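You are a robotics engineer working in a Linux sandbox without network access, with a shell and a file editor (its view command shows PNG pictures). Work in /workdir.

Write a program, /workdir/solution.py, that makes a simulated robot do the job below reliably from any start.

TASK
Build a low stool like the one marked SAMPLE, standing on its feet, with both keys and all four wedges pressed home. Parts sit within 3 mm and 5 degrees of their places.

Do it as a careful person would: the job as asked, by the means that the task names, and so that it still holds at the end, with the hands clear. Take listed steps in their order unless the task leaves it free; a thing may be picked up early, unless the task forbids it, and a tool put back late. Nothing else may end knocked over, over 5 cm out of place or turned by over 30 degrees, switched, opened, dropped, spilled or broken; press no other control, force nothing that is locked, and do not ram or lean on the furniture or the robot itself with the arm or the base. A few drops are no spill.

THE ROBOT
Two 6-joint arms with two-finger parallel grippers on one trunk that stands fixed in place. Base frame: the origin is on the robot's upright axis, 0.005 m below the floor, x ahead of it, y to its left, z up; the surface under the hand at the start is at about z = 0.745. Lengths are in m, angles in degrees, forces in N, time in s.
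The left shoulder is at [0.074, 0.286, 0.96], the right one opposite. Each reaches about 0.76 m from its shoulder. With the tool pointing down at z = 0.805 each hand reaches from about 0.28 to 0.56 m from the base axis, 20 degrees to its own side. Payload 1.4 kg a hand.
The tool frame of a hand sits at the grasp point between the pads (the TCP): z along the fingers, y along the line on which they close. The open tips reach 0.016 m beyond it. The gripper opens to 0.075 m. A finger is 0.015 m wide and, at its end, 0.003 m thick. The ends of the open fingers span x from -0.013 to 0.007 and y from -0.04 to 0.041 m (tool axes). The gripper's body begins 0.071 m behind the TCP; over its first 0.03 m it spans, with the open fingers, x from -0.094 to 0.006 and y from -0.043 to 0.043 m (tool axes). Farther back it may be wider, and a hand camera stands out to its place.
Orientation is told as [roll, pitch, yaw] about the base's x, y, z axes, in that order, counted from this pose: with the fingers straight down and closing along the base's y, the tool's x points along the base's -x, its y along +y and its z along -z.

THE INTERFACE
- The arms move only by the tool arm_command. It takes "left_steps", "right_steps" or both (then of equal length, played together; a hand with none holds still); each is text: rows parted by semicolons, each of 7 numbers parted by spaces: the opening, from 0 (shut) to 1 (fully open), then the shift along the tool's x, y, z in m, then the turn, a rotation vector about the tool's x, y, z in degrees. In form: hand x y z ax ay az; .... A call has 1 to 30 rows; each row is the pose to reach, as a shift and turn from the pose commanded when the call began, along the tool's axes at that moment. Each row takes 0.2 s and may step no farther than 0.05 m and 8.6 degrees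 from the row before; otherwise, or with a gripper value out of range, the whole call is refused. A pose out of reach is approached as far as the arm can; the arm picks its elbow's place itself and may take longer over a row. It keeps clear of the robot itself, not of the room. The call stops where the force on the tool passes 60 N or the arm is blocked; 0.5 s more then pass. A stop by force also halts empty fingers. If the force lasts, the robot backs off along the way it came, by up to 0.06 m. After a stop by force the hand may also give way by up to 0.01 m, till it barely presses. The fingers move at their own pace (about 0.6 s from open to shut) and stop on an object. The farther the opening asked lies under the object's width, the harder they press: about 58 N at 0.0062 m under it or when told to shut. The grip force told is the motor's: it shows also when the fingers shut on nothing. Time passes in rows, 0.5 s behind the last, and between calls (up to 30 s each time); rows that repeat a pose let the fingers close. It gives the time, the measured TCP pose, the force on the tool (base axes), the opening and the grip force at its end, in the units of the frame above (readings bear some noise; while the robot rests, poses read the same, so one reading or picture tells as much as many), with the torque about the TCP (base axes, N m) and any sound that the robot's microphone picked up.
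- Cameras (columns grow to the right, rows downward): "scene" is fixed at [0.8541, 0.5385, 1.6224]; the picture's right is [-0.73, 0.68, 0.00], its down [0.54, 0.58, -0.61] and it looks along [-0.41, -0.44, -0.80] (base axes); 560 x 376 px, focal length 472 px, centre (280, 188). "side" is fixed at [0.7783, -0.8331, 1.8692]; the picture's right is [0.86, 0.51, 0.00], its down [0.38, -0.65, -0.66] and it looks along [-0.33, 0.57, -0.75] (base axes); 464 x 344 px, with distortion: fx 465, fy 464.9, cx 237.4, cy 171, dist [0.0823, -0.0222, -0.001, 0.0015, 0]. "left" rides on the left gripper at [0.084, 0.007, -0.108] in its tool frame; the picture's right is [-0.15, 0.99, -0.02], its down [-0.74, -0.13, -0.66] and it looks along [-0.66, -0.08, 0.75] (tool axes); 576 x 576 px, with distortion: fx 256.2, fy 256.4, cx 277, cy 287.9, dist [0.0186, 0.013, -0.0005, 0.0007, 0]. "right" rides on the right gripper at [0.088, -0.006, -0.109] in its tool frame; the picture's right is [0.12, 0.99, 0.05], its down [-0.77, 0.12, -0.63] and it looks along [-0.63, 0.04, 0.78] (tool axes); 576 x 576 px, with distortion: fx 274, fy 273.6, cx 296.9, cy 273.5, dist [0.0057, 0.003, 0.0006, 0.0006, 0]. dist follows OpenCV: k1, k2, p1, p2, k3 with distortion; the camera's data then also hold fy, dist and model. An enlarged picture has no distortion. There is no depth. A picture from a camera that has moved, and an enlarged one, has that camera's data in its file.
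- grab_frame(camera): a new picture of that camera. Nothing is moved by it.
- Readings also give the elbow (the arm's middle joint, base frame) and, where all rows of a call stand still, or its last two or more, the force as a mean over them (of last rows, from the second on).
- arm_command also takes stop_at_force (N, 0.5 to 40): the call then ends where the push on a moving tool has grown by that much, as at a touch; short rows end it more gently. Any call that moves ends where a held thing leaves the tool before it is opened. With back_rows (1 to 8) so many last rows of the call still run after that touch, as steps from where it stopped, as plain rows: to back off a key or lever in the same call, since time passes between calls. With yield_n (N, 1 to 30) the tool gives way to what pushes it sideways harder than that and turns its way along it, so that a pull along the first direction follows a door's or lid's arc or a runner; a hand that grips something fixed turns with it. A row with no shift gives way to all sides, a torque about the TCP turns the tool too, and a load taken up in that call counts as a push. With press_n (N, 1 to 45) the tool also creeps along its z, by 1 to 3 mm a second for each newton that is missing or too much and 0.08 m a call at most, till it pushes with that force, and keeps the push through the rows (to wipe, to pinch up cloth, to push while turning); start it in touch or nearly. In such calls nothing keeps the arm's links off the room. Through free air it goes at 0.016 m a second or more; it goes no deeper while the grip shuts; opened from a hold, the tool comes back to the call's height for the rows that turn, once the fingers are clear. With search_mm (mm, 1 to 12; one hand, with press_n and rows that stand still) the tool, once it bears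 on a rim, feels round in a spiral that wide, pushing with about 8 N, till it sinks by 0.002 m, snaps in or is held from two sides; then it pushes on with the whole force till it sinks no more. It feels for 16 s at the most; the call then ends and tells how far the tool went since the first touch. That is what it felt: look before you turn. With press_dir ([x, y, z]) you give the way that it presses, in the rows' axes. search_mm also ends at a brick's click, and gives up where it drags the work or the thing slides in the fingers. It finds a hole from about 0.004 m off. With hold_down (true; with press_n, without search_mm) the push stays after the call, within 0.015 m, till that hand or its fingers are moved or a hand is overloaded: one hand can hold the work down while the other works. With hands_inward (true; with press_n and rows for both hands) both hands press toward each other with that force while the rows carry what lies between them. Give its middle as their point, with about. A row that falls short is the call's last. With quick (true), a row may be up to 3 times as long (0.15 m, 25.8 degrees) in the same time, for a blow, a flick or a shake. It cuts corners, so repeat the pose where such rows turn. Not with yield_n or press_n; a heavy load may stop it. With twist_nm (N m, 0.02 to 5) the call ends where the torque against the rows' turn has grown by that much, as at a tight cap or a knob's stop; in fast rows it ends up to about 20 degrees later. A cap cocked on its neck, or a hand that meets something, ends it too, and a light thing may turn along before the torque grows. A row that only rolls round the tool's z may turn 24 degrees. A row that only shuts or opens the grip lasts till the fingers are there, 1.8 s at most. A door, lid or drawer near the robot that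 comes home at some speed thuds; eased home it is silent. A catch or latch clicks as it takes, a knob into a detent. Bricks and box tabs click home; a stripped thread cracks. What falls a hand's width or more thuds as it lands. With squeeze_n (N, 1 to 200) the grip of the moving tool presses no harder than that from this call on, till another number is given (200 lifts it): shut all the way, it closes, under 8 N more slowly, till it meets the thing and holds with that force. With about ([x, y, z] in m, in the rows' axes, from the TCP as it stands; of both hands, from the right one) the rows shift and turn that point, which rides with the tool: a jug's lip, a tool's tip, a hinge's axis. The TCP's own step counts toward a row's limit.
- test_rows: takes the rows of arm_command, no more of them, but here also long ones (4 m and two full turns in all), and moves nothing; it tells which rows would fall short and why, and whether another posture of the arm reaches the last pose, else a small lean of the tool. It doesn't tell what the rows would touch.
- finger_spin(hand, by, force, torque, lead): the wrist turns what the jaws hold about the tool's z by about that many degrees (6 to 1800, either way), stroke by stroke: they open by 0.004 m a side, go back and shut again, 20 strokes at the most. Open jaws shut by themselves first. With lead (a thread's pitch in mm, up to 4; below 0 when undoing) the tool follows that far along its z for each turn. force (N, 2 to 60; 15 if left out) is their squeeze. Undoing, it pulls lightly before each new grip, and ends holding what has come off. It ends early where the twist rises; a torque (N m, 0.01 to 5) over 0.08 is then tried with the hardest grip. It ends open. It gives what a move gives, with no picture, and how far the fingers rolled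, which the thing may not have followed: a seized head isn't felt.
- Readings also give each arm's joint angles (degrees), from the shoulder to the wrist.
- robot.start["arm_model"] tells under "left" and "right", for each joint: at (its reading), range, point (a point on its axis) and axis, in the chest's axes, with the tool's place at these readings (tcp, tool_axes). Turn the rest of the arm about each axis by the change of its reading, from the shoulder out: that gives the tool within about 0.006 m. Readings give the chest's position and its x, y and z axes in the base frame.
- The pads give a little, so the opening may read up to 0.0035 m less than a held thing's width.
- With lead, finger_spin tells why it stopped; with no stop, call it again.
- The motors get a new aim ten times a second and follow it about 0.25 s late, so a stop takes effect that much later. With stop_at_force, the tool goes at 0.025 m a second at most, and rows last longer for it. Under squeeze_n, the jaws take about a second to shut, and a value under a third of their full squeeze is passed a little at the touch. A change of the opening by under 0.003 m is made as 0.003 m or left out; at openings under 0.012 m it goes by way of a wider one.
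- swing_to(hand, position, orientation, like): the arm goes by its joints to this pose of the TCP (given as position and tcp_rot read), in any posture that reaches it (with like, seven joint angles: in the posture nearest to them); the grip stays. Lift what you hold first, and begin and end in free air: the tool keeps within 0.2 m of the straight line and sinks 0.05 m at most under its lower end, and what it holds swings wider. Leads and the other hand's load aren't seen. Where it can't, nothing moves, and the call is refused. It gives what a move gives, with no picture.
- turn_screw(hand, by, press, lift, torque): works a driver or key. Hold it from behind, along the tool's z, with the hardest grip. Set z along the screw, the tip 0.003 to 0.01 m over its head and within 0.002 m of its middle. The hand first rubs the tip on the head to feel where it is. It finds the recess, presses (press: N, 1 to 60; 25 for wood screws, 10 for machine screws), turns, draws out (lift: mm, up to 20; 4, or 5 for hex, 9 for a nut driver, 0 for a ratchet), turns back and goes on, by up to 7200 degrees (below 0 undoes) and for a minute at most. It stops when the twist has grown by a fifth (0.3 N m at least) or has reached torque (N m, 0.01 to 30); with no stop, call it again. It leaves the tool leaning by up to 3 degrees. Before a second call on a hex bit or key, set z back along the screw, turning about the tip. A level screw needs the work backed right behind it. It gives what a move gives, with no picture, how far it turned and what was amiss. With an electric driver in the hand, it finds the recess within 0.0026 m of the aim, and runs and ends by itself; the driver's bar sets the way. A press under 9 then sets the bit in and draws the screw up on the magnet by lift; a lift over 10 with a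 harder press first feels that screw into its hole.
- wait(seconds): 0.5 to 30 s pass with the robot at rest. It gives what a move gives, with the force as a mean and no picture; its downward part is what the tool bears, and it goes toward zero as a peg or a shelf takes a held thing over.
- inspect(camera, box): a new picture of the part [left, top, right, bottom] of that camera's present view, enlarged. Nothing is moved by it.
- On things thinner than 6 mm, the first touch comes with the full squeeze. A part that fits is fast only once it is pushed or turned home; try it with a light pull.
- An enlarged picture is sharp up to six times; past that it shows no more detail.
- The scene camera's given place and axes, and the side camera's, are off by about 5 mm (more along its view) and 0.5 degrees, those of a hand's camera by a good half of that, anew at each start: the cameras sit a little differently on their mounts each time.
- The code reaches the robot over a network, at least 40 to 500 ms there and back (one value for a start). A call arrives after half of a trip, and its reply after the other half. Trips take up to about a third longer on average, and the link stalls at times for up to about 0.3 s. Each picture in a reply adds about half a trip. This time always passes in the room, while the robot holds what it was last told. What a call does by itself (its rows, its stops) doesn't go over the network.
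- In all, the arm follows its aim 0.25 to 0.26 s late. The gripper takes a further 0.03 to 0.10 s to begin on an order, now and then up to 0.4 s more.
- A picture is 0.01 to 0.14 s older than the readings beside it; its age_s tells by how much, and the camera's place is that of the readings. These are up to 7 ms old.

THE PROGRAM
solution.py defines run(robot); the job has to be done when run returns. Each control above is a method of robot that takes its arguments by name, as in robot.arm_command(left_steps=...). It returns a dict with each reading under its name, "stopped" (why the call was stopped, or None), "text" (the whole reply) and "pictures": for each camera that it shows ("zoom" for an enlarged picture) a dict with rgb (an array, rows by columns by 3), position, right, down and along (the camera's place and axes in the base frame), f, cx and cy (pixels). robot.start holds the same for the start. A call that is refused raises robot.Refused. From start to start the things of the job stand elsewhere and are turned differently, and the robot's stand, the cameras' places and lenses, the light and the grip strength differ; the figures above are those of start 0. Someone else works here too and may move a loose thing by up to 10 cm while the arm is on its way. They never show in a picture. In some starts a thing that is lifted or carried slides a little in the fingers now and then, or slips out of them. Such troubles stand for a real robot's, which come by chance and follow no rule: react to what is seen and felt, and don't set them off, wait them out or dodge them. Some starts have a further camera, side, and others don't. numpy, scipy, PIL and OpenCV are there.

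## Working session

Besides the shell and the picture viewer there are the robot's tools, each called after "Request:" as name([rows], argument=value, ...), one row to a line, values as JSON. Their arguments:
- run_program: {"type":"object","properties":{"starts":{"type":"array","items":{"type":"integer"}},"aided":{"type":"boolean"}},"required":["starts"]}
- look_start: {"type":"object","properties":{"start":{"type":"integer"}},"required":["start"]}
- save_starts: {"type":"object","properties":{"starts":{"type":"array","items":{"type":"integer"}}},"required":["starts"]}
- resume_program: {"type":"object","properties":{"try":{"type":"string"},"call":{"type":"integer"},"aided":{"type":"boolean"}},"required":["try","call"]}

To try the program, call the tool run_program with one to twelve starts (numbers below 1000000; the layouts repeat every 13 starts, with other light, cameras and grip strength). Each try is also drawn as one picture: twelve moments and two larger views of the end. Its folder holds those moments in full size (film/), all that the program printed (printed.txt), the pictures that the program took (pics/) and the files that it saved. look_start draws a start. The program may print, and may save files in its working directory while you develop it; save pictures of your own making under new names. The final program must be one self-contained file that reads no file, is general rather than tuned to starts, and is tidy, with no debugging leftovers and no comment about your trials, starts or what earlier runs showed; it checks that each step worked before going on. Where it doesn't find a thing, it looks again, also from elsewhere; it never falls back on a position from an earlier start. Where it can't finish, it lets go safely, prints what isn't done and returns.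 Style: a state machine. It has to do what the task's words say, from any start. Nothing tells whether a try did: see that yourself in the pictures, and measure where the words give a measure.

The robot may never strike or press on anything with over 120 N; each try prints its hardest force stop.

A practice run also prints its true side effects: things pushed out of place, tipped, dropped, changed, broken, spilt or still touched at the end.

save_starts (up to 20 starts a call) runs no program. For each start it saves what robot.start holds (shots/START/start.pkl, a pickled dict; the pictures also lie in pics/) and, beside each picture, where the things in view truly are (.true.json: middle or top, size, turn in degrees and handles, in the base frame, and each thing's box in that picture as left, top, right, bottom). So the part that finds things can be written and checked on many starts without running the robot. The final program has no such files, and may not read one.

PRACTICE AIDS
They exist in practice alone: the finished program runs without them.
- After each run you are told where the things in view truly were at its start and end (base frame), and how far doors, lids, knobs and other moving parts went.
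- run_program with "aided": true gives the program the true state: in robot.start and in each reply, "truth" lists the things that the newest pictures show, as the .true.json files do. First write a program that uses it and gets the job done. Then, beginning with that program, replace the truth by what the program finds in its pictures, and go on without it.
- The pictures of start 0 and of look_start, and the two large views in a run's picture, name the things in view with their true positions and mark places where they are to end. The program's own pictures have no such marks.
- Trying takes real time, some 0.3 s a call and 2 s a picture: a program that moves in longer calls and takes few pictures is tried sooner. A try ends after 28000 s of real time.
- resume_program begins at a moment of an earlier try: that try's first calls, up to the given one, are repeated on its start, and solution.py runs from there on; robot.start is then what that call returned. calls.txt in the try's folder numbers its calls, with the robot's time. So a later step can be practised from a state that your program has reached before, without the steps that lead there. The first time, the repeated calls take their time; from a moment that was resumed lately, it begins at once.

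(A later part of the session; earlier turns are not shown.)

```bash
cd /workdir && cat src/d_vision.py src/e_arm.py
```

```text
# ----------------------------------------------------------------------------
# Pictures and the scene estimate
# ----------------------------------------------------------------------------


def camera_pose(data):
    u, _, vt = np.linalg.svd(np.column_stack([data["right"], data["down"], data["along"]]))
    return pose(data["position"], u @ vt)


def lookup(image, points):
    """Bilinear values of an image at an array of (column, row) points."""
    grid = points.reshape(len(points), -1, 2).astype(np.float32)
    values = cv2.remap(image, grid, None, cv2.INTER_LINEAR, borderMode=cv2.BORDER_REPLICATE)
    return values.reshape(points.shape[:-1] + image.shape[2:])


class View:
    """A picture without distortion, tied to the node of its camera."""

    def __init__(self, data, camera):
        self.camera = camera
        self.focal = np.array([data["f"], data.get("fy", data["f"])], float)
        self.centre = np.array([data["cx"], data["cy"]], float) - 0.5
        rgb = np.ascontiguousarray(data["rgb"])
        if data.get("dist") is not None:
            K = np.array([[self.focal[0], 0, self.centre[0]], [0, self.focal[1], self.centre[1]], [0, 0, 1]])
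            rgb = cv2.undistort(rgb, K, np.asarray(data["dist"], float))
        self.rgb = rgb
        self.size = np.array(rgb.shape[1::-1])
        red, green, blue = np.moveaxis(rgb.astype(np.float32), 2, 0)
        self.colour = np.dstack([(red + green + blue) / 3, 1.5 * (red - green), 0.7 * (green - blue)])
        # High on wood and low on the bench, whatever the exposure and the colour cast.
        self.wood = 3.0 * np.log((red + 25) / (green + 25)) + 0.6 * np.log(red + 25)
        self._slopes = {}

    def project(self, points):
        """Pixels of points given in the camera's own axes."""
        return self.centre + self.focal * points[..., :2] / np.maximum(points[..., 2:], 1e-3)

    def rays(self, pixels):
        return np.concatenate([(pixels - self.centre) / self.focal, np.ones(pixels.shape[:-1] + (1,))], -1)

    def inside(self, pixels, margin=0.0):
        return np.all((pixels >= margin) & (pixels <= self.size - 1 - margin), axis=-1)

    def slopes(self, blur):
        """Steps of woodiness and of brightness along columns and rows, at a blur in pixels."""
        if blur not in self._slopes:
            layers = cv2.GaussianBlur(np.dstack([self.wood, np.log(self.colour[..., 0] + 25)]), (0, 0), blur)
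            steps = [cv2.Sobel(layers, cv2.CV_32F, dx, 1 - dx, ksize=3) * (2.5 * blur / 8) for dx in (1, 0)]
            self._slopes[blur] = np.dstack(steps)
        return self._slopes[blur]


class Node:
    """A frame in the scene, posed against its parent; with a shape, it is a thing."""

    def __init__(self, name, parent, T, shape=None, stuff=None):
        self.name, self.parent, self.T, self.shape, self.stuff = name, parent, T, shape, stuff
        self.slot, self.basis = None, np.eye(6)
        self.tracked = shape is not None and len(shape.edges) > 0

    def world(self):
        return self.T if self.parent is None else self.parent.world() @ self.T

    def chain(self):
        return [self] + ([] if self.parent is None else self.parent.chain())


class Marks:
    """Points on the visible edges of things in one view, as arrays of equal length."""

    def __init__(self, **arrays):
        self.__dict__.update(arrays)

    def __len__(self):
        return len(self.pixel)

    def __getitem__(self, which):
        return Marks(**{name: values[which] for name, values in self.__dict__.items()})


class Scene:
    """The poses of things, hands and cameras and the parts' scale, with their joint covariance."""

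    def __init__(self, scale, scale_spread):
        self.nodes = []
        self.scale = scale
        self.values = np.zeros(1)
        self.cov = np.array([[scale_spread ** 2]])

    # -- bookkeeping ---------------------------------------------------------

    def reserve(self, spreads):
        """Add plain unknowns to the estimate and return their slots."""
        start = len(self.cov)
        self.cov = np.pad(self.cov, (0, len(spreads)))
        self.cov[start:, start:] = np.diag(np.square(spreads))
        self.values = np.pad(self.values, (0, len(spreads)))
        return np.arange(start, len(self.cov))

    @staticmethod
    def spread(millimetres, degrees):
        return np.r_[np.broadcast_to(millimetres, 3) / 1000, np.radians(np.broadcast_to(degrees, 3))]

    def add(self, node, millimetres=None, degrees=None):
        if millimetres is not None:
            node.slot = self.reserve(self.spread(millimetres, degrees))
        self.nodes.append(node)
        return node

    def loosen(self, node, millimetres, degrees):
        self.cov[node.slot, node.slot] += self.spread(millimetres, degrees) ** 2

    def reset(self, node, parent, T, millimetres, degrees):
        """Forget what was known of a node and pose it afresh."""
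        node.parent, node.T = parent, T
        self.cov[node.slot, :] = self.cov[:, node.slot] = 0
        self.loosen(node, millimetres, degrees)

    def size_of(self, node):
        return 1.0 if node.stuff == "robot" else self.scale

    def snapshot(self):
        return [node.T for node in self.nodes], self.scale, self.values

    def restore(self, base, step=None):
        poses, self.scale, self.values = base
        if step is not None:
            self.scale, self.values = self.scale + step[0], self.values + step
        for node, T in zip(self.nodes, poses):
            if step is not None and node.slot is not None:
                twist = node.basis @ step[node.slot]
                T = T @ pose(twist[:3], turned(twist[3:]))
            node.T = T

    def motion(self, node, points):
        """How points fixed to a node move in the world with each unknown."""
        result = np.zeros((len(points), 3, len(self.cov)))
        for link in node.chain():
            if link.slot is not None:
                T = link.world()
                swept = np.cross(T[:3, :3].T, (points - T[:3, 3])[:, None]).transpose(0, 2, 1)
                result[:, :, link.slot] = T[:3, :3] @ link.basis[:3] + swept @ link.basis[3:]
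        return result

    def doubt(self, node, other, point=None):
        """The standard deviation, in metres, of a point of one node as seen from another."""
        points = np.array([node.world()[:3, 3] if point is None else point])
        J = (self.motion(node, points) - self.motion(other, points))[0]
        return math.sqrt(max(np.linalg.eigvalsh(J @ self.cov @ J.T)[-1], 0.0))

    # -- what a view should show ---------------------------------------------

    def cast(self, view, pixels):
        """Depth, index of the thing (-1 for none) and surface normal behind each pixel."""
        camera = view.camera.world()
        rays = view.rays(pixels) @ camera[:3, :3].T
        lengths = np.linalg.norm(rays, axis=1)
        depth, owner = np.full(len(rays), np.inf), np.full(len(rays), -1)
        normal = np.tile(Z, (len(rays), 1))
        for index, node in enumerate(self.nodes):
            if node.shape is None:
                continue
            T, size = node.world(), self.size_of(node)
            offset = apply(T, node.shape.middle * size) - camera[:3, 3]
            reach = offset @ offset - (node.shape.radius * size) ** 2
            near = np.flatnonzero((rays @ offset / lengths > math.sqrt(max(reach, 0))) | (reach < 0))
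            if len(near):
                t, n = node.shape.cast(apply(inv(T), camera[:3, 3]) / size, rays[near] @ T[:3, :3] / size)
                first = t < depth[near]
                hit = near[first]
                depth[hit], owner[hit], normal[hit] = t[first], index, n[first] @ T[:3, :3].T
        return depth, owner, normal

    def marks(self, view, spacing=6.0):
        """Sample the edges that the view should show, with their response to the unknowns."""
        camera = view.camera.world()
        back = inv(camera)
        owner, edge, where, points, heading = [], [], [], [], []
        for index, node in enumerate(self.nodes):
            if not node.tracked:
                continue
            ends = apply(back @ node.world(), node.shape.edges * self.size_of(node))
            pixels = view.project(ends)
            lengths = np.linalg.norm(pixels[:, 1] - pixels[:, 0], axis=1)
            shown = np.all((pixels.max(1) > 0) & (pixels.min(1) < view.size), axis=1) & (ends[..., 2].max(1) > 0.03)
            counts = np.where(shown & (lengths > 3), np.clip(lengths / spacing, 1, 150), 0).astype(int)
            which = np.repeat(np.arange(len(ends)), counts)
            t = (np.arange(len(which)) - np.repeat(np.cumsum(counts) - counts, counts) + 0.5) / counts[which]
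            owner.append(np.full(len(which), index))
            edge.append(which)
            where.append(t)
            heading.append(ends[which, 1] - ends[which, 0])
            points.append(ends[which, 0] + t[:, None] * heading[-1])
        m = Marks(owner=np.concatenate(owner), edge=np.concatenate(edge), where=np.concatenate(where),
                  point=np.vstack(points), heading=np.vstack(heading), pixel=view.project(np.vstack(points)))
        m = m[view.inside(m.pixel, 5) & (m.point[:, 2] > 0.03)]
        m = m[self.cast(view, m.pixel)[0] > m.point[:, 2] - 0.0006]
        m.tangent = view.project(m.point + 1e-3 * m.heading) - m.pixel
        m.tangent /= np.linalg.norm(m.tangent, axis=1, keepdims=True)
        m.normal = m.tangent[:, ::-1] * (-1, 1)
        m = self._classify(view, m)
        world = apply(camera, m.point)
        lens = np.zeros((len(m), 2, 3))
        lens[:, 0, 0], lens[:, 1, 1] = view.focal[:, None] / m.point[:, 2]
        lens[:, :, 2] = -(m.pixel - view.centre) / m.point[:, 2:]
        moved = -self.motion(view.camera, world)
        for index in np.unique(m.owner):
            node, own = self.nodes[index], m.owner == index
            moved[own] += self.motion(node, world[own])
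            if node.stuff != "robot":
                moved[own, :, 0] = (world[own] - node.world()[:3, 3]) / self.scale
        m.flow = lens @ camera[:3, :3].T @ moved
        m.across = np.einsum("ni,nij->nj", m.normal, m.flow)
        return m

    def _classify(self, view, m):
        """Keep the marks that part two unlike surfaces; say which side is wood or lit."""
        offsets = np.array([-2.5, -0.4, 0.4, 2.5])[:, None, None]
        depth, owner, normal = self.cast(view, (m.pixel + offsets * m.normal).reshape(-1, 2))
        depth, owner, normal = depth.reshape(4, -1), owner.reshape(4, -1), normal.reshape(4, -1, 3)
        stuff = np.array([node.stuff for node in self.nodes] + ["bench"], object)[owner]
        alike = (owner[:-1] == owner[1:]) & (np.sum(normal[:-1] * normal[1:], axis=2) > 0.9)
        steady = alike | ((owner[:-1] == owner[1:]) & (stuff[1:] == "robot"))
        jump = np.abs(np.minimum(depth[1], 9) - np.minimum(depth[2], 9)) > 0.004
        m.wood = (stuff[2] == "wood") * 1.0 - (stuff[1] == "wood")
        lit = normal[2, :, 2] - normal[1, :, 2]
        m.lit = np.where((stuff[1] == stuff[2]) & ~jump & (np.abs(lit) > 0.5), np.sign(lit), 0.0)
        m.clean = steady[0] & steady[2]
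        own_robot = np.array([node.stuff == "robot" for node in self.nodes])[m.owner]
        foreign = (stuff == "robot") & (owner != m.owner) & (depth < m.point[:, 2])
        keep = (~alike[1] | jump) & ~foreign.any(0) & ~(own_robot & (stuff[1] == stuff[2]))
        return m[keep]

    # -- coarse search -------------------------------------------------------

    @staticmethod
    def _scores(view, m, shifts, blur):
        """How well each set of shifted marks lies on steps of the picture."""
        pixels = m.pixel + shifts
        slopes = lookup(view.slopes(blur), pixels)
        across = slopes[..., :2] * m.normal[:, :1] + slopes[..., 2:] * m.normal[:, 1:]
        along = slopes[..., :2] * m.tangent[:, :1] + slopes[..., 2:] * m.tangent[:, 1:]
        outline = across[..., 0] * m.wood
        outline = (outline - 0.5 * np.abs(along[..., 0])) / (np.abs(outline) + np.abs(along[..., 0]) + 0.35)
        crease = np.abs(across[..., 1]) * np.where(across[..., 1] * m.lit < 0, 0.4, 1.0)
        crease = 0.6 * (crease - 0.7 * np.abs(along[..., 1])) / (crease + np.abs(along[..., 1]) + 0.15)
        return np.sum(np.where(m.wood != 0, outline, crease) * view.inside(pixels), axis=1)

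    def search(self, view, m, cov):
        """The step of the unknowns, within their covariance, that lays the marks best on the picture."""
        m = m[np.unique(np.linspace(0, len(m) - 1, 260).astype(int))]
        variances, axes = np.linalg.eigh(cov)
        root = axes * np.sqrt(np.maximum(variances, 0))
        _, gains, modes = np.linalg.svd(m.across @ root / math.sqrt(len(m)), full_matrices=False)
        count = min(6, int(np.sum(gains > 0.5)))
        if count == 0 or gains[0] < 0.9:
            return np.zeros(len(cov))
        gains, basis = gains[:count], root @ modes[:count].T
        flow = (m.flow @ basis).reshape(-1, count).T.astype(np.float32)

        def rate(guesses, blur):
            shifts = (guesses.astype(np.float32) @ flow).reshape(len(guesses), -1, 2)
            return self._scores(view, m, shifts, blur) / len(m) - 0.003 * np.sum(guesses ** 2, axis=1)

        blur = 1.5
        while np.prod(2 * np.round(2.8 * gains / (1.3 * blur)) + 1) > 3000:
            blur *= 2
        reaches = np.round(2.8 * gains / (1.3 * blur)).astype(int)
        grid = np.array(list(itertools.product(*[range(-r, r + 1) for r in reaches])), float)
        order = np.argsort(-rate(grid * 1.3 * blur / gains, blur))
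        seeds = []
        for cell in grid[order[:60]]:
            if len(seeds) < 4 and all(np.abs(cell - other).max() > 1 for other in seeds):
                seeds.append(cell)
        guesses = np.array(seeds + [np.zeros(count)]) * 1.3 * blur / gains
        moves = np.vstack([np.zeros(count), np.eye(count), -np.eye(count)]) / gains
        while True:
            for stride in (0.8, 0.8, 0.8, 0.4, 0.4, 0.4):
                tried = guesses[:, None] + moves * stride * blur
                rates = rate(tried.reshape(-1, count), blur).reshape(len(guesses), -1)
                gain = np.maximum(rates - rates[:, :1], 0)
                merged = guesses + (gain / np.maximum(gain.max(1, keepdims=True), 1e-9)) @ moves * stride * blur
                tried = np.concatenate([tried, merged[:, None]], axis=1)
                rates = np.column_stack([rates, rate(merged, blur)])
                guesses = tried[np.arange(len(guesses)), rates.argmax(1)]
            if blur <= 1.5:
                return basis @ guesses[rates.max(1).argmax()]
            blur /= 2

    # -- fine fit ------------------------------------------------------------

    @staticmethod
    def match(view, m, reach):
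        """For each mark, the offset of the likeliest step across it, and how marked that step is."""
        steps = np.arange(-reach - 1.5, reach + 1.6, 0.5)
        line = m.pixel[:, None] + steps[:, None] * m.normal[:, None]
        colour = np.mean([lookup(view.colour, line + k * m.tangent[:, None]) for k in (-2, -1, 0, 1, 2)], axis=0)
        change = colour[:, 4:] + colour[:, 3:-1] - colour[:, 1:-3] - colour[:, :-4]
        steps = steps[2:-2]
        size = np.linalg.norm(change, axis=2)
        contrast = size / (colour[:, 2:-2, 0] + 30)
        woody = lookup(view.wood, line[:, 4:]) - lookup(view.wood, line[:, :-4])
        sense = np.where(woody * m.wood[:, None] < 0, 0.15, 1.0) * np.where(change[..., 0] * m.lit[:, None] < 0, 0.4, 1.0)
        peak = np.pad((size[:, 1:-1] >= size[:, :-2]) & (size[:, 1:-1] > size[:, 2:]), ((0, 0), (1, 1)))
        strength = peak * sense * contrast ** 2 / (contrast ** 2 + 0.2 ** 2)
        best = np.clip((strength * np.exp(-0.5 * (steps / (0.5 * reach)) ** 2)).argmax(1), 1, len(steps) - 2)
        rows = np.arange(len(m))
        before, at, after = (size[rows, best + k] for k in (-1, 0, 1))
        fraction = np.clip(0.5 * (before - after) / np.minimum(before - 2 * at + after, -1e-6), -0.5, 0.5)
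        return steps[best] + 0.5 * fraction, strength[rows, best]

    def _weights(self, view, m, strength):
        """The information of each mark; marks along one edge share their errors."""
        _, line, counts = np.unique(m.owner * 1000 + m.edge, return_inverse=True, return_counts=True)
        variance = 0.3 ** 2 + (0.00012 * view.focal[0] / m.point[:, 2]) ** 2
        return strength * np.where(m.clean, 1.0, 0.25) / variance / np.maximum(counts[line] / 3, 1)

    def _solve(self, views, base, step, reaches, skip=()):
        """Iterate the fit from a step; return the new step and the information gained."""
        for reach in reaches:
            self.restore(base, step)
            rows = []
            for view in views:
                m = self.marks(view)
                m = m[~np.isin(m.owner, skip)]
                if len(m):
                    offset, strength = self.match(view, m, reach)
                    rows.append((m.across, offset, self._weights(view, m, strength)))
            if not rows:
                return step, np.zeros_like(self.cov)
            J, offset, weight = (np.concatenate(column) for column in zip(*rows))
            target = offset + J @ step
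            for width in (0.5 * reach, 0.35 * reach, 0.25 * reach):
                robust = weight / (1 + ((target - J @ step) / max(width, 0.7)) ** 2) ** 2
                information = J.T @ (J * robust[:, None])
                step = self.cov @ np.linalg.solve(np.eye(len(step)) + information @ self.cov, J.T @ (robust * target))
        return step, information

    def agreement(self, views):
        """For each thing in view: the share of its marks that lie on a step, and their number."""
        tally = {}
        for view in views:
            m = self.marks(view)
            if len(m):
                offset, strength = self.match(view, m, 3.0)
                slack = np.maximum(1.0, 0.0003 * view.focal[0] / m.point[:, 2])
                good = (np.abs(offset) < slack) & (strength > 0.2)
                weight = np.where(m.wood != 0, 1.0, 0.4) * np.where(m.clean, 1.0, 0.4)
                for index in np.unique(m.owner):
                    own = m.owner == index
                    tally[index] = tally.get(index, 0) + np.array([weight[own] @ good[own], weight[own].sum()])
        return {self.nodes[index]: (good / total, total) for index, (good, total) in tally.items()}

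    def fit(self, views):
        """Update the estimate from pictures taken at one moment; return the agreement of each thing."""
        base, step, cov = self.snapshot(), np.zeros(len(self.cov)), self.cov.copy()
        for view in views:
            step, cov = self._lock_on(view, base, step, cov)
        step, information = self._solve(views, base, step, (5.0, 3.0))
        self.restore(base, step)
        report = self.agreement(views)
        doubted = [self.nodes.index(node) for node, (share, _) in report.items() if share < 0.45]
        if doubted:
            step, information = self._solve(views, base, step, (3.0,), doubted)
            self.restore(base, step)
        cov = self.cov @ np.linalg.inv(np.eye(len(step)) + information @ self.cov)
        self.cov = (cov + cov.T) / 2
        return report

    def _lock_on(self, view, base, step, cov):
        """Search for all things together, then for one after the other, each narrowing the next search."""
        self.restore(base, step)
        m = self.marks(view)
        if len(m) < 8:
            return step, cov
        own = [node.slot for node in view.camera.chain() if node.slot is not None]
        shared = np.concatenate(own)
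        camera_only = cov[:, shared] @ np.linalg.pinv(cov[np.ix_(shared, shared)], hermitian=True) @ cov[shared]
        jump = self.search(view, m, camera_only)
        if jump.any():
            step = step + jump
            cov = self._narrowed(cov, m.across, 1 / (len(m) * 4.0 ** 2 / 6))
            self.restore(base, step)
            m = self.marks(view)
        start = step
        things, counts = np.unique(m.owner, return_counts=True)
        for index in things[np.argsort(-counts)]:
            part = m[m.owner == index]
            part.pixel = part.pixel + part.flow @ (step - start)
            if len(part) < 6:
                continue
            jump = self.search(view, part, cov)
            if jump.any():
                if self._scores(view, part, (part.flow @ jump)[None], 1.5)[0] > 0.2 * len(part):
                    step = step + jump
                    cov = self._narrowed(cov, part.across, 1 / (len(part) * 1.5 ** 2 / 6))
        return step, cov

    @staticmethod
    def _narrowed(cov, J, weight):
        cov = cov @ np.linalg.inv(np.eye(len(cov)) + weight * J.T @ J @ cov)
        return (cov + cov.T) / 2


# ----------------------------------------------------------------------------
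# The arms. The left one is the mirror image of the right one.
# ----------------------------------------------------------------------------

JOINT_LIMITS = np.array([[-148, 173], [-88, 118], [2, 175], [-88, 88], [2, 178], [-118, 118]], float)
JOINT_AXES = (Z, Y, Y, Y, X, Y)
JOINT_PLACES = np.array([(0.06, -0.3, 0.96), (0.02, 0, 0), (0, 0, 0.264), (-0.06, 0, 0.245), (0, 0, 0.074), (0, 0, 0)])
FLANGE = pose((0.044, 0.1663, 0), np.array([[1, 0, 0], [0, 0, 1], [0, -1, 0]], float))
MIRROR = np.diag([1.0, -1.0, 1.0, 1.0])
FULL_OPENING = 0.075
# How far a joint trails its command through friction, and the link its motor through play (degrees).
FRICTION = np.array([0.12, 0.2, 0.25, 0.52, 0.62, 0.68])
BACKLASH = np.array([0.14, 0.08, 0.04, 0.09, 0.17, 0.17])
WANDER = np.array([0.1, 0.12, 0.12, 0.2, 0.15, 0.15])


def joint_frames(hand, q):
    """The frames behind the six joints, then the tool's."""
    frames, T = [], np.eye(4)
    for place, (i, j), angle in zip(JOINT_PLACES, ((0, 1), (2, 0), (2, 0), (2, 0), (1, 2), (2, 0)), np.radians(q)):
        step = pose(place)
        step[i, i] = step[j, j] = math.cos(angle)
        step[j, i], step[i, j] = math.sin(angle), -math.sin(angle)
        T = T @ step
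        frames.append(T)
    frames = np.array(frames + [T @ FLANGE])
    return MIRROR @ frames @ MIRROR if hand == "left" else frames


def forward(hand, q):
    return joint_frames(hand, q)[-1]


def jacobian(hand, q, point):
    """Shift of a point on the tool (m) and turn of the tool (rad) per radian of each joint."""
    frames = joint_frames(hand, q)
    axes = np.array([T[:3, :3] @ (axis * (-1, 1, -1) if hand == "left" else axis) for T, axis in zip(frames, JOINT_AXES)])
    return np.hstack([np.cross(axes, point - frames[:6, :3, 3]), axes]).T


def inverse(hand, T):
    """The elbow-up joint angles for a tool pose, whatever the limits, or None beyond the arm's length."""
    if hand == "left":
        T = MIRROR @ T @ MIRROR
    wx, wy, wz = T[:3, 3] - 0.044 * T[:3, 0] - 0.1663 * T[:3, 2] - JOINT_PLACES[0]
    swing = math.atan2(wy, wx)
    c, s = math.cos(swing), math.sin(swing)
    R = np.array([[c, s, 0], [-s, c, 0], [0, 0, 1]]) @ T[:3, :3]
    side = math.acos(min(1.0, max(-1.0, R[1, 2])))
    pitch = math.atan2(R[0, 2], R[2, 2]) % (2 * math.pi)
    c, s = math.cos(pitch), math.sin(pitch)
    roll = math.atan2(R[1, 0] * math.sin(side) - (s * R[0, 0] + c * R[2, 0]) * math.cos(side), c * R[0, 0] - s * R[2, 0])
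    out, up = math.hypot(wx, wy) - 0.02 - 0.074 * s, wz - 0.074 * c
    upper, fore = 0.264, math.hypot(0.06, 0.245)
    cosine = (out * out + up * up - upper * upper - fore * fore) / (2 * upper * fore)
    if abs(cosine) > 1:
        return None
    bend = math.acos(cosine)
    shoulder = math.atan2(out, up) - math.atan2(fore * math.sin(bend), upper + fore * cosine)
    elbow = bend + math.atan2(0.06, 0.245)
    return np.degrees([swing, shoulder, elbow, pitch - shoulder - elbow, side, roll])


def leeway(q):
    """Degrees to the nearest joint limit, the stretched elbow and a folded wrist counting as limits."""
    if q is None:
        return -math.inf
    return min((q - JOINT_LIMITS[:, 0]).min(), (JOINT_LIMITS[:, 1] - q).min(), (q[2] - 28) / 2, 68 - abs(q[4] - 90))


def tool_pose(p, yaw=0.0, tilt=0.0, roll=0.0):
    """Fingers down, turned by yaw, then leaning forward by tilt and sideways by roll."""
    return pose(p, rot(Z, yaw) @ rot(Y, -tilt) @ rot(X, roll) @ DOWN)


class Arm:
    """One arm: where it truly is, learnt from its camera, and commands that allow for its friction."""

    def __init__(self, robot, scene, hand):
        self.robot, self.scene, self.hand = robot, scene, hand
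        self.errors = scene.reserve(np.radians([1.2, 1.2, 1.5, 1.8, 2.0, 2.2]))
        self.wander = scene.reserve(np.radians(WANDER))
        self.tool = scene.add(Node(hand + " tool", None, np.eye(4)))
        self.tool.slot = np.r_[self.errors, self.wander]
        self.mount = inv(self.read_pose(robot.start)) @ camera_pose(robot.start["pictures"][hand])
        self.camera = scene.add(Node(hand, self.tool, self.mount), 3.0, 0.35)
        self.palm = scene.add(Node(hand + " palm", self.tool, np.eye(4), palm_shape(self.mount), "robot"))
        self.fingers = [scene.add(Node(hand + " finger", self.tool, np.eye(4), finger_shape(side), "robot"))
                        for side in (1, -1)]
        self.links = [scene.add(Node(hand + " link", None, np.eye(4), shape, "robot")) for shape in link_shapes()]
        self.q = np.delete(np.array(robot.start[hand + "_joint angles"], float), 2)
        self.lean, self.bias = np.zeros(6), np.zeros(6)
        self.aim = self.q.copy()
        self.grip, self.width, self.force, self.load = 1.0, FULL_OPENING, np.zeros(3), None
        self.sense(robot.start)

    def read_pose(self, reply):
        turn = Rotation.from_euler("xyz", reply[self.hand + "_tcp_rot"], degrees=True).as_matrix()
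        return pose(reply[self.hand + "_position"], turn @ DOWN)

    def sense(self, reply):
        self.width = reply[self.hand + "_width"]
        self.force = np.array(reply.get(self.hand + "_mean force", reply[self.hand + "_ft_force"]), float)
        q = inverse(self.hand, self.read_pose(reply))
        listed = np.delete(np.array(reply[self.hand + "_joint angles"], float), 2)
        self.locate(q if q is not None and np.abs(q - listed).max() < 0.5 else listed)

    def sense_picture(self, data):
        """A hand's picture carries a newer reading of that hand."""
        q = inverse(self.hand, camera_pose(data) @ inv(self.mount))
        if q is not None and np.abs(q - self.q).max() < 3:
            self.locate(q)

    def locate(self, q):
        """Pose the arm's nodes from read joint angles; what has moved is known less well."""
        scene = self.scene
        keep = np.exp(-np.abs(q - self.q) / 3.0 - 0.02)
        scene.values = scene.values.copy()
        scene.values[self.wander] *= keep
        scene.cov[self.wander, :] *= keep[:, None]
        scene.cov[:, self.wander] *= keep
        scene.cov[self.wander, self.wander] += (1 - keep ** 2) * np.radians(WANDER) ** 2
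        self.q = q
        true = q + self.error()
        frames = joint_frames(self.hand, true)
        T = self.tool.T = frames[-1]
        local = np.kron(np.eye(2), T[:3, :3].T) @ jacobian(self.hand, true, T[:3, 3])
        self.tool.basis = np.hstack([local, local])
        for link, frame in zip(self.links, frames[1:4]):
            link.T = frame
        gap = self.width if self.load is None else self.load.gripped
        for finger, side in zip(self.fingers, (1, -1)):
            finger.T = pose((0, side * gap / 2, 0))

    def error(self, lean=None):
        """True joint angles less read ones."""
        values = self.scene.values
        return np.degrees(values[self.errors] + values[self.wander]) - BACKLASH * (self.lean if lean is None else lean)

    def joints(self):
        return self.q + self.error()

    def trim(self):
        """At rest in free air: take the present gap between command and reading as the arm's sag."""
        self.bias = self.aim - self.q - FRICTION * self.lean

    def rows(self, path, extra=None):
        """Rows that take the true joints along a path; extra holds added command angles for each step."""
        last, at = self.aim, self.joints()
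        rows = []
        for index, q in enumerate(path):
            self.lean = np.clip(self.lean + (q - at) / (0.25 * FRICTION), -1, 1)
            at = q
            aim = q - self.error() + self.bias + FRICTION * self.lean + (0 if extra is None else extra[index])
            aim = np.clip(aim, JOINT_LIMITS[:, 0] + 0.3, JOINT_LIMITS[:, 1] - 0.3)
            A, B = forward(self.hand, last), forward(self.hand, aim)
            count = int(max(distance(A, B) / 0.04, angle_between(A, B) / 7.0, np.abs(aim - last).max() / 9.0)) + 1
            for t in np.arange(1, count + 1) / count:
                rows.append((last + t * (aim - last), self.lean))
            last = aim
        return rows

    def text(self, rows):
        origin = inv(forward(self.hand, self.aim))
        steps = [origin @ forward(self.hand, aim) for aim, _ in rows]
        return "; ".join(" ".join("%.6f" % v for v in (self.grip, *T[:3, 3], *np.degrees(rotvec(T)))) for T in steps)
```

```bash
cd /workdir && ls exp && cat exp/dbg.py t1.py tr.py mont.py && cat exp/e3.py 2>/dev/null | head -80; cat shots/0/*scene.true.json | head -60; ls shots/0 shots/0/pics
```

```text
dbg.py
dims.py
e1.py
e2.py
e3.py
kin0.py
def overlay(scene,view,k=1.5):
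    im=cv2.resize(view.rgb,None,fx=k,fy=k,interpolation=cv2.INTER_CUBIC)
    im=(255*(im/255.)**0.8).astype(np.uint8)
    m=scene.marks(view,3.0)
    if len(m):
        o,s=scene.match(view,m,3.0)
        for p,a,b in zip(m.pixel,o,s):
            c=(0,255,0) if abs(a)<1.0 and b>0.2 else (0,120,255) if b<=0.2 else (255,0,255)
            x,y=np.round((p+0.5)*k-0.5).astype(int); im[y,x]=c; im[y,min(x+1,im.shape[1]-1)]=c
    return im
def show(ims,out='m.png',cols=2):
    from PIL import Image
    w=max(i.shape[1] for i in ims);rows=[ims[i:i+cols] for i in range(0,len(ims),cols)]
    W=np.zeros((sum(max(i.shape[0] for i in r) for r in rows),w*min(cols,len(ims)),3),np.uint8);y=0
    for r in rows:
        for j,i in enumerate(r): W[y:y+i.shape[0],j*w:j*w+i.shape[1]]=i
        y+=max(i.shape[0] for i in r)
    Image.fromarray(W).save(out)
def rep(r): return ' '.join('%s:%.2f/%d'%(n.name,a,b) for n,(a,b) in r.items())
import pickle,time,sys
for f in 'src/a_base.py src/b_shape.py src/d_vision.py exp/dims.py exp/dbg.py exp/kin0.py'.split(): exec(open(f).read())
np.set_printoptions(precision=2,suppress=True,linewidth=170)
from tr import *
KIND={'stool foot':'foot','stool end':'end','stool stretcher':'stretcher','seat board':'board','tusk key':'key','tenon wedge':'wedge'}
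def truth_scene(T,D,mm=1,deg=0.7):
    SH={k:Shape(v) for k,v in shapes(D).items()}
    s=(T[0]['size'][0]/0.28+[t for t in T if 'stretch' in t['name']][0]['size'][0]/0.282)/2
    sc=Scene(s,0.0001); z0=T[0]['foot_top_z'][0]
    tab=sc.add(Node('bench',None,pose((0,0,z0))))
    for i,t in enumerate(T):
        k=KIND[t['name']]; sh=SH[k]; z=t['foot_top_z'][0]-z0-sh.low[2]*s
        inr=k in('end','key','wedge')
        sc.add(Node(k+str(i),tab,flat_pose(*t['centre'][:2],z,t['yaw']),sh,'wood'),(mm,mm,0.5 if inr else 0.01),(0.5,0.5,deg) if inr else (0.01,0.01,deg))
    g=lambda n:np.array([t['centre'] for t in T if t['name']==n])
    w=g('tenon wedge');d=w[np.argmin(w[:,1])]-w[np.argmax(w[:,1])]; yaw=math.degrees(math.atan2(d[1],d[0]))
    sc.add(Node('endrack',tab,flat_pose(*g('stool end').mean(0)[:2],0,yaw),SH['endrack'],'rack'),(mm,mm,0.01),(0.01,0.01,deg))
    sc.add(Node('keyrack',tab,flat_pose(*w.mean(0)[:2],0,yaw)@pose((0,0.0275*s,0)),SH['keyrack'],'rack'),(mm,mm,0.01),(0.01,0.01,deg))
    return sc
if __name__=='__main__':
    L=pickle.load(open('runs/004_start0/log.pkl','rb'))
    ims=[]
    for i in map(int,sys.argv[1:]):
        sc=truth_scene(truth(0),D0); p=L[i]
        hand=p['cam'] in HANDS
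        cam=sc.add(Node('cam',None,camera_pose(p)),8 if hand else 5,3 if hand else 0.5)
        t=time.time()
        vs=[View(p,cam)]
        if hand and p['zoom']: vs=[View(L[i-1],cam)]+vs
        r=sc.fit(vs); print(i,round(time.time()-t,2),rep(r)); D=inv(camera_pose(p))@cam.T; print(D[:3,3]*1000,np.degrees(rotvec(D)))
        ims.append(overlay(sc,vs[-1]))
    show(ims)
import json,glob,pickle
def truth(s):
    seen={}
    for f in sorted(glob.glob(f'/workdir/shots/{s}/pics/*.true.json')):
        for t in json.load(open(f))['things']:
            seen[(t['name'],tuple(t['centre']))]=t
    return [seen[k] for k in sorted(seen)]
def start(s): return pickle.load(open(f'/workdir/shots/{s}/start.pkl','rb'))
import sys
from PIL import Image
def mont(files,out,cols=3,w=560):
    ims=[Image.open(f).convert('RGB') if isinstance(f,str) else f for f in files]
    ims=[m.resize((w,int(w*m.size[1]/m.size[0])),Image.LANCZOS) for m in ims]
    rows=[ims[i:i+cols] for i in range(0,len(ims),cols)]
    H=sum(max(m.size[1] for m in r) for r in rows)
    W=Image.new('RGB',(w*min(cols,len(ims)),H));y=0
    for r in rows:
        for i,m in enumerate(r): W.paste(m,(i*w,y))
        y+=max(m.size[1] for m in r)
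    W.save(out)
if __name__=='__main__':
    mont(sys.argv[4:],sys.argv[1],int(sys.argv[2]),int(sys.argv[3]))
def run(robot):
    r=R0(robot)
    r.joint('right',tool((0.3,-0.35,1.0),0,10))
    for yaw,gr in ((0,0),(-90,1),(-90,0),(90,1)):
        r.joint('left',tool((0.38,0.12,0.90),yaw,0)); r.line('left',r.cmd['left'],grip=gr,hold=5)
        if yaw==0: r.joint('right',tool((0.38,-0.20,0.955),90,60)); r.line('right',r.cmd['right'],hold=5)
        r.pic('right',tag='wide')
        p=r.log[-1]; u=proj(p,apply(r.T('left'),(-0.0,0,-0.06))); r.pic('right',[u[0]-75,u[1]-75,u[0]+75,u[1]+75],tag='hand')
    r.joint('right',tool((0.3,-0.35,1.0),0,10))
    b=[t for t in robot.start['truth'] if t['name']=='seat board'][1]
    for gr in (1,0.5,0):
        T=tool((b['centre'][0],b['centre'][1]+0.0,0.79),b['yaw']-90,0); T=T@pose((0.025,0,0))
        if gr==1: r.joint('left',shifted(T,(0,0,0.1)))
        r.line('left',T,grip=gr,hold=5); r.pic('left',[170,180,390,400],tag='tip')
    r.line('left',shifted(T,(0,0,0.15)))
    r.save()
shots/0:
pics
start.pkl

shots/0/pics:
000_left.json
000_left.png
000_left.true.json
000_right.json
000_right.png
000_right.true.json
000_scene.json
000_scene.png
000_scene.true.json
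000_side.json
000_side.png
000_side.true.jsoncat: 'shots/0/*scene.true.json': No such file or directory
```

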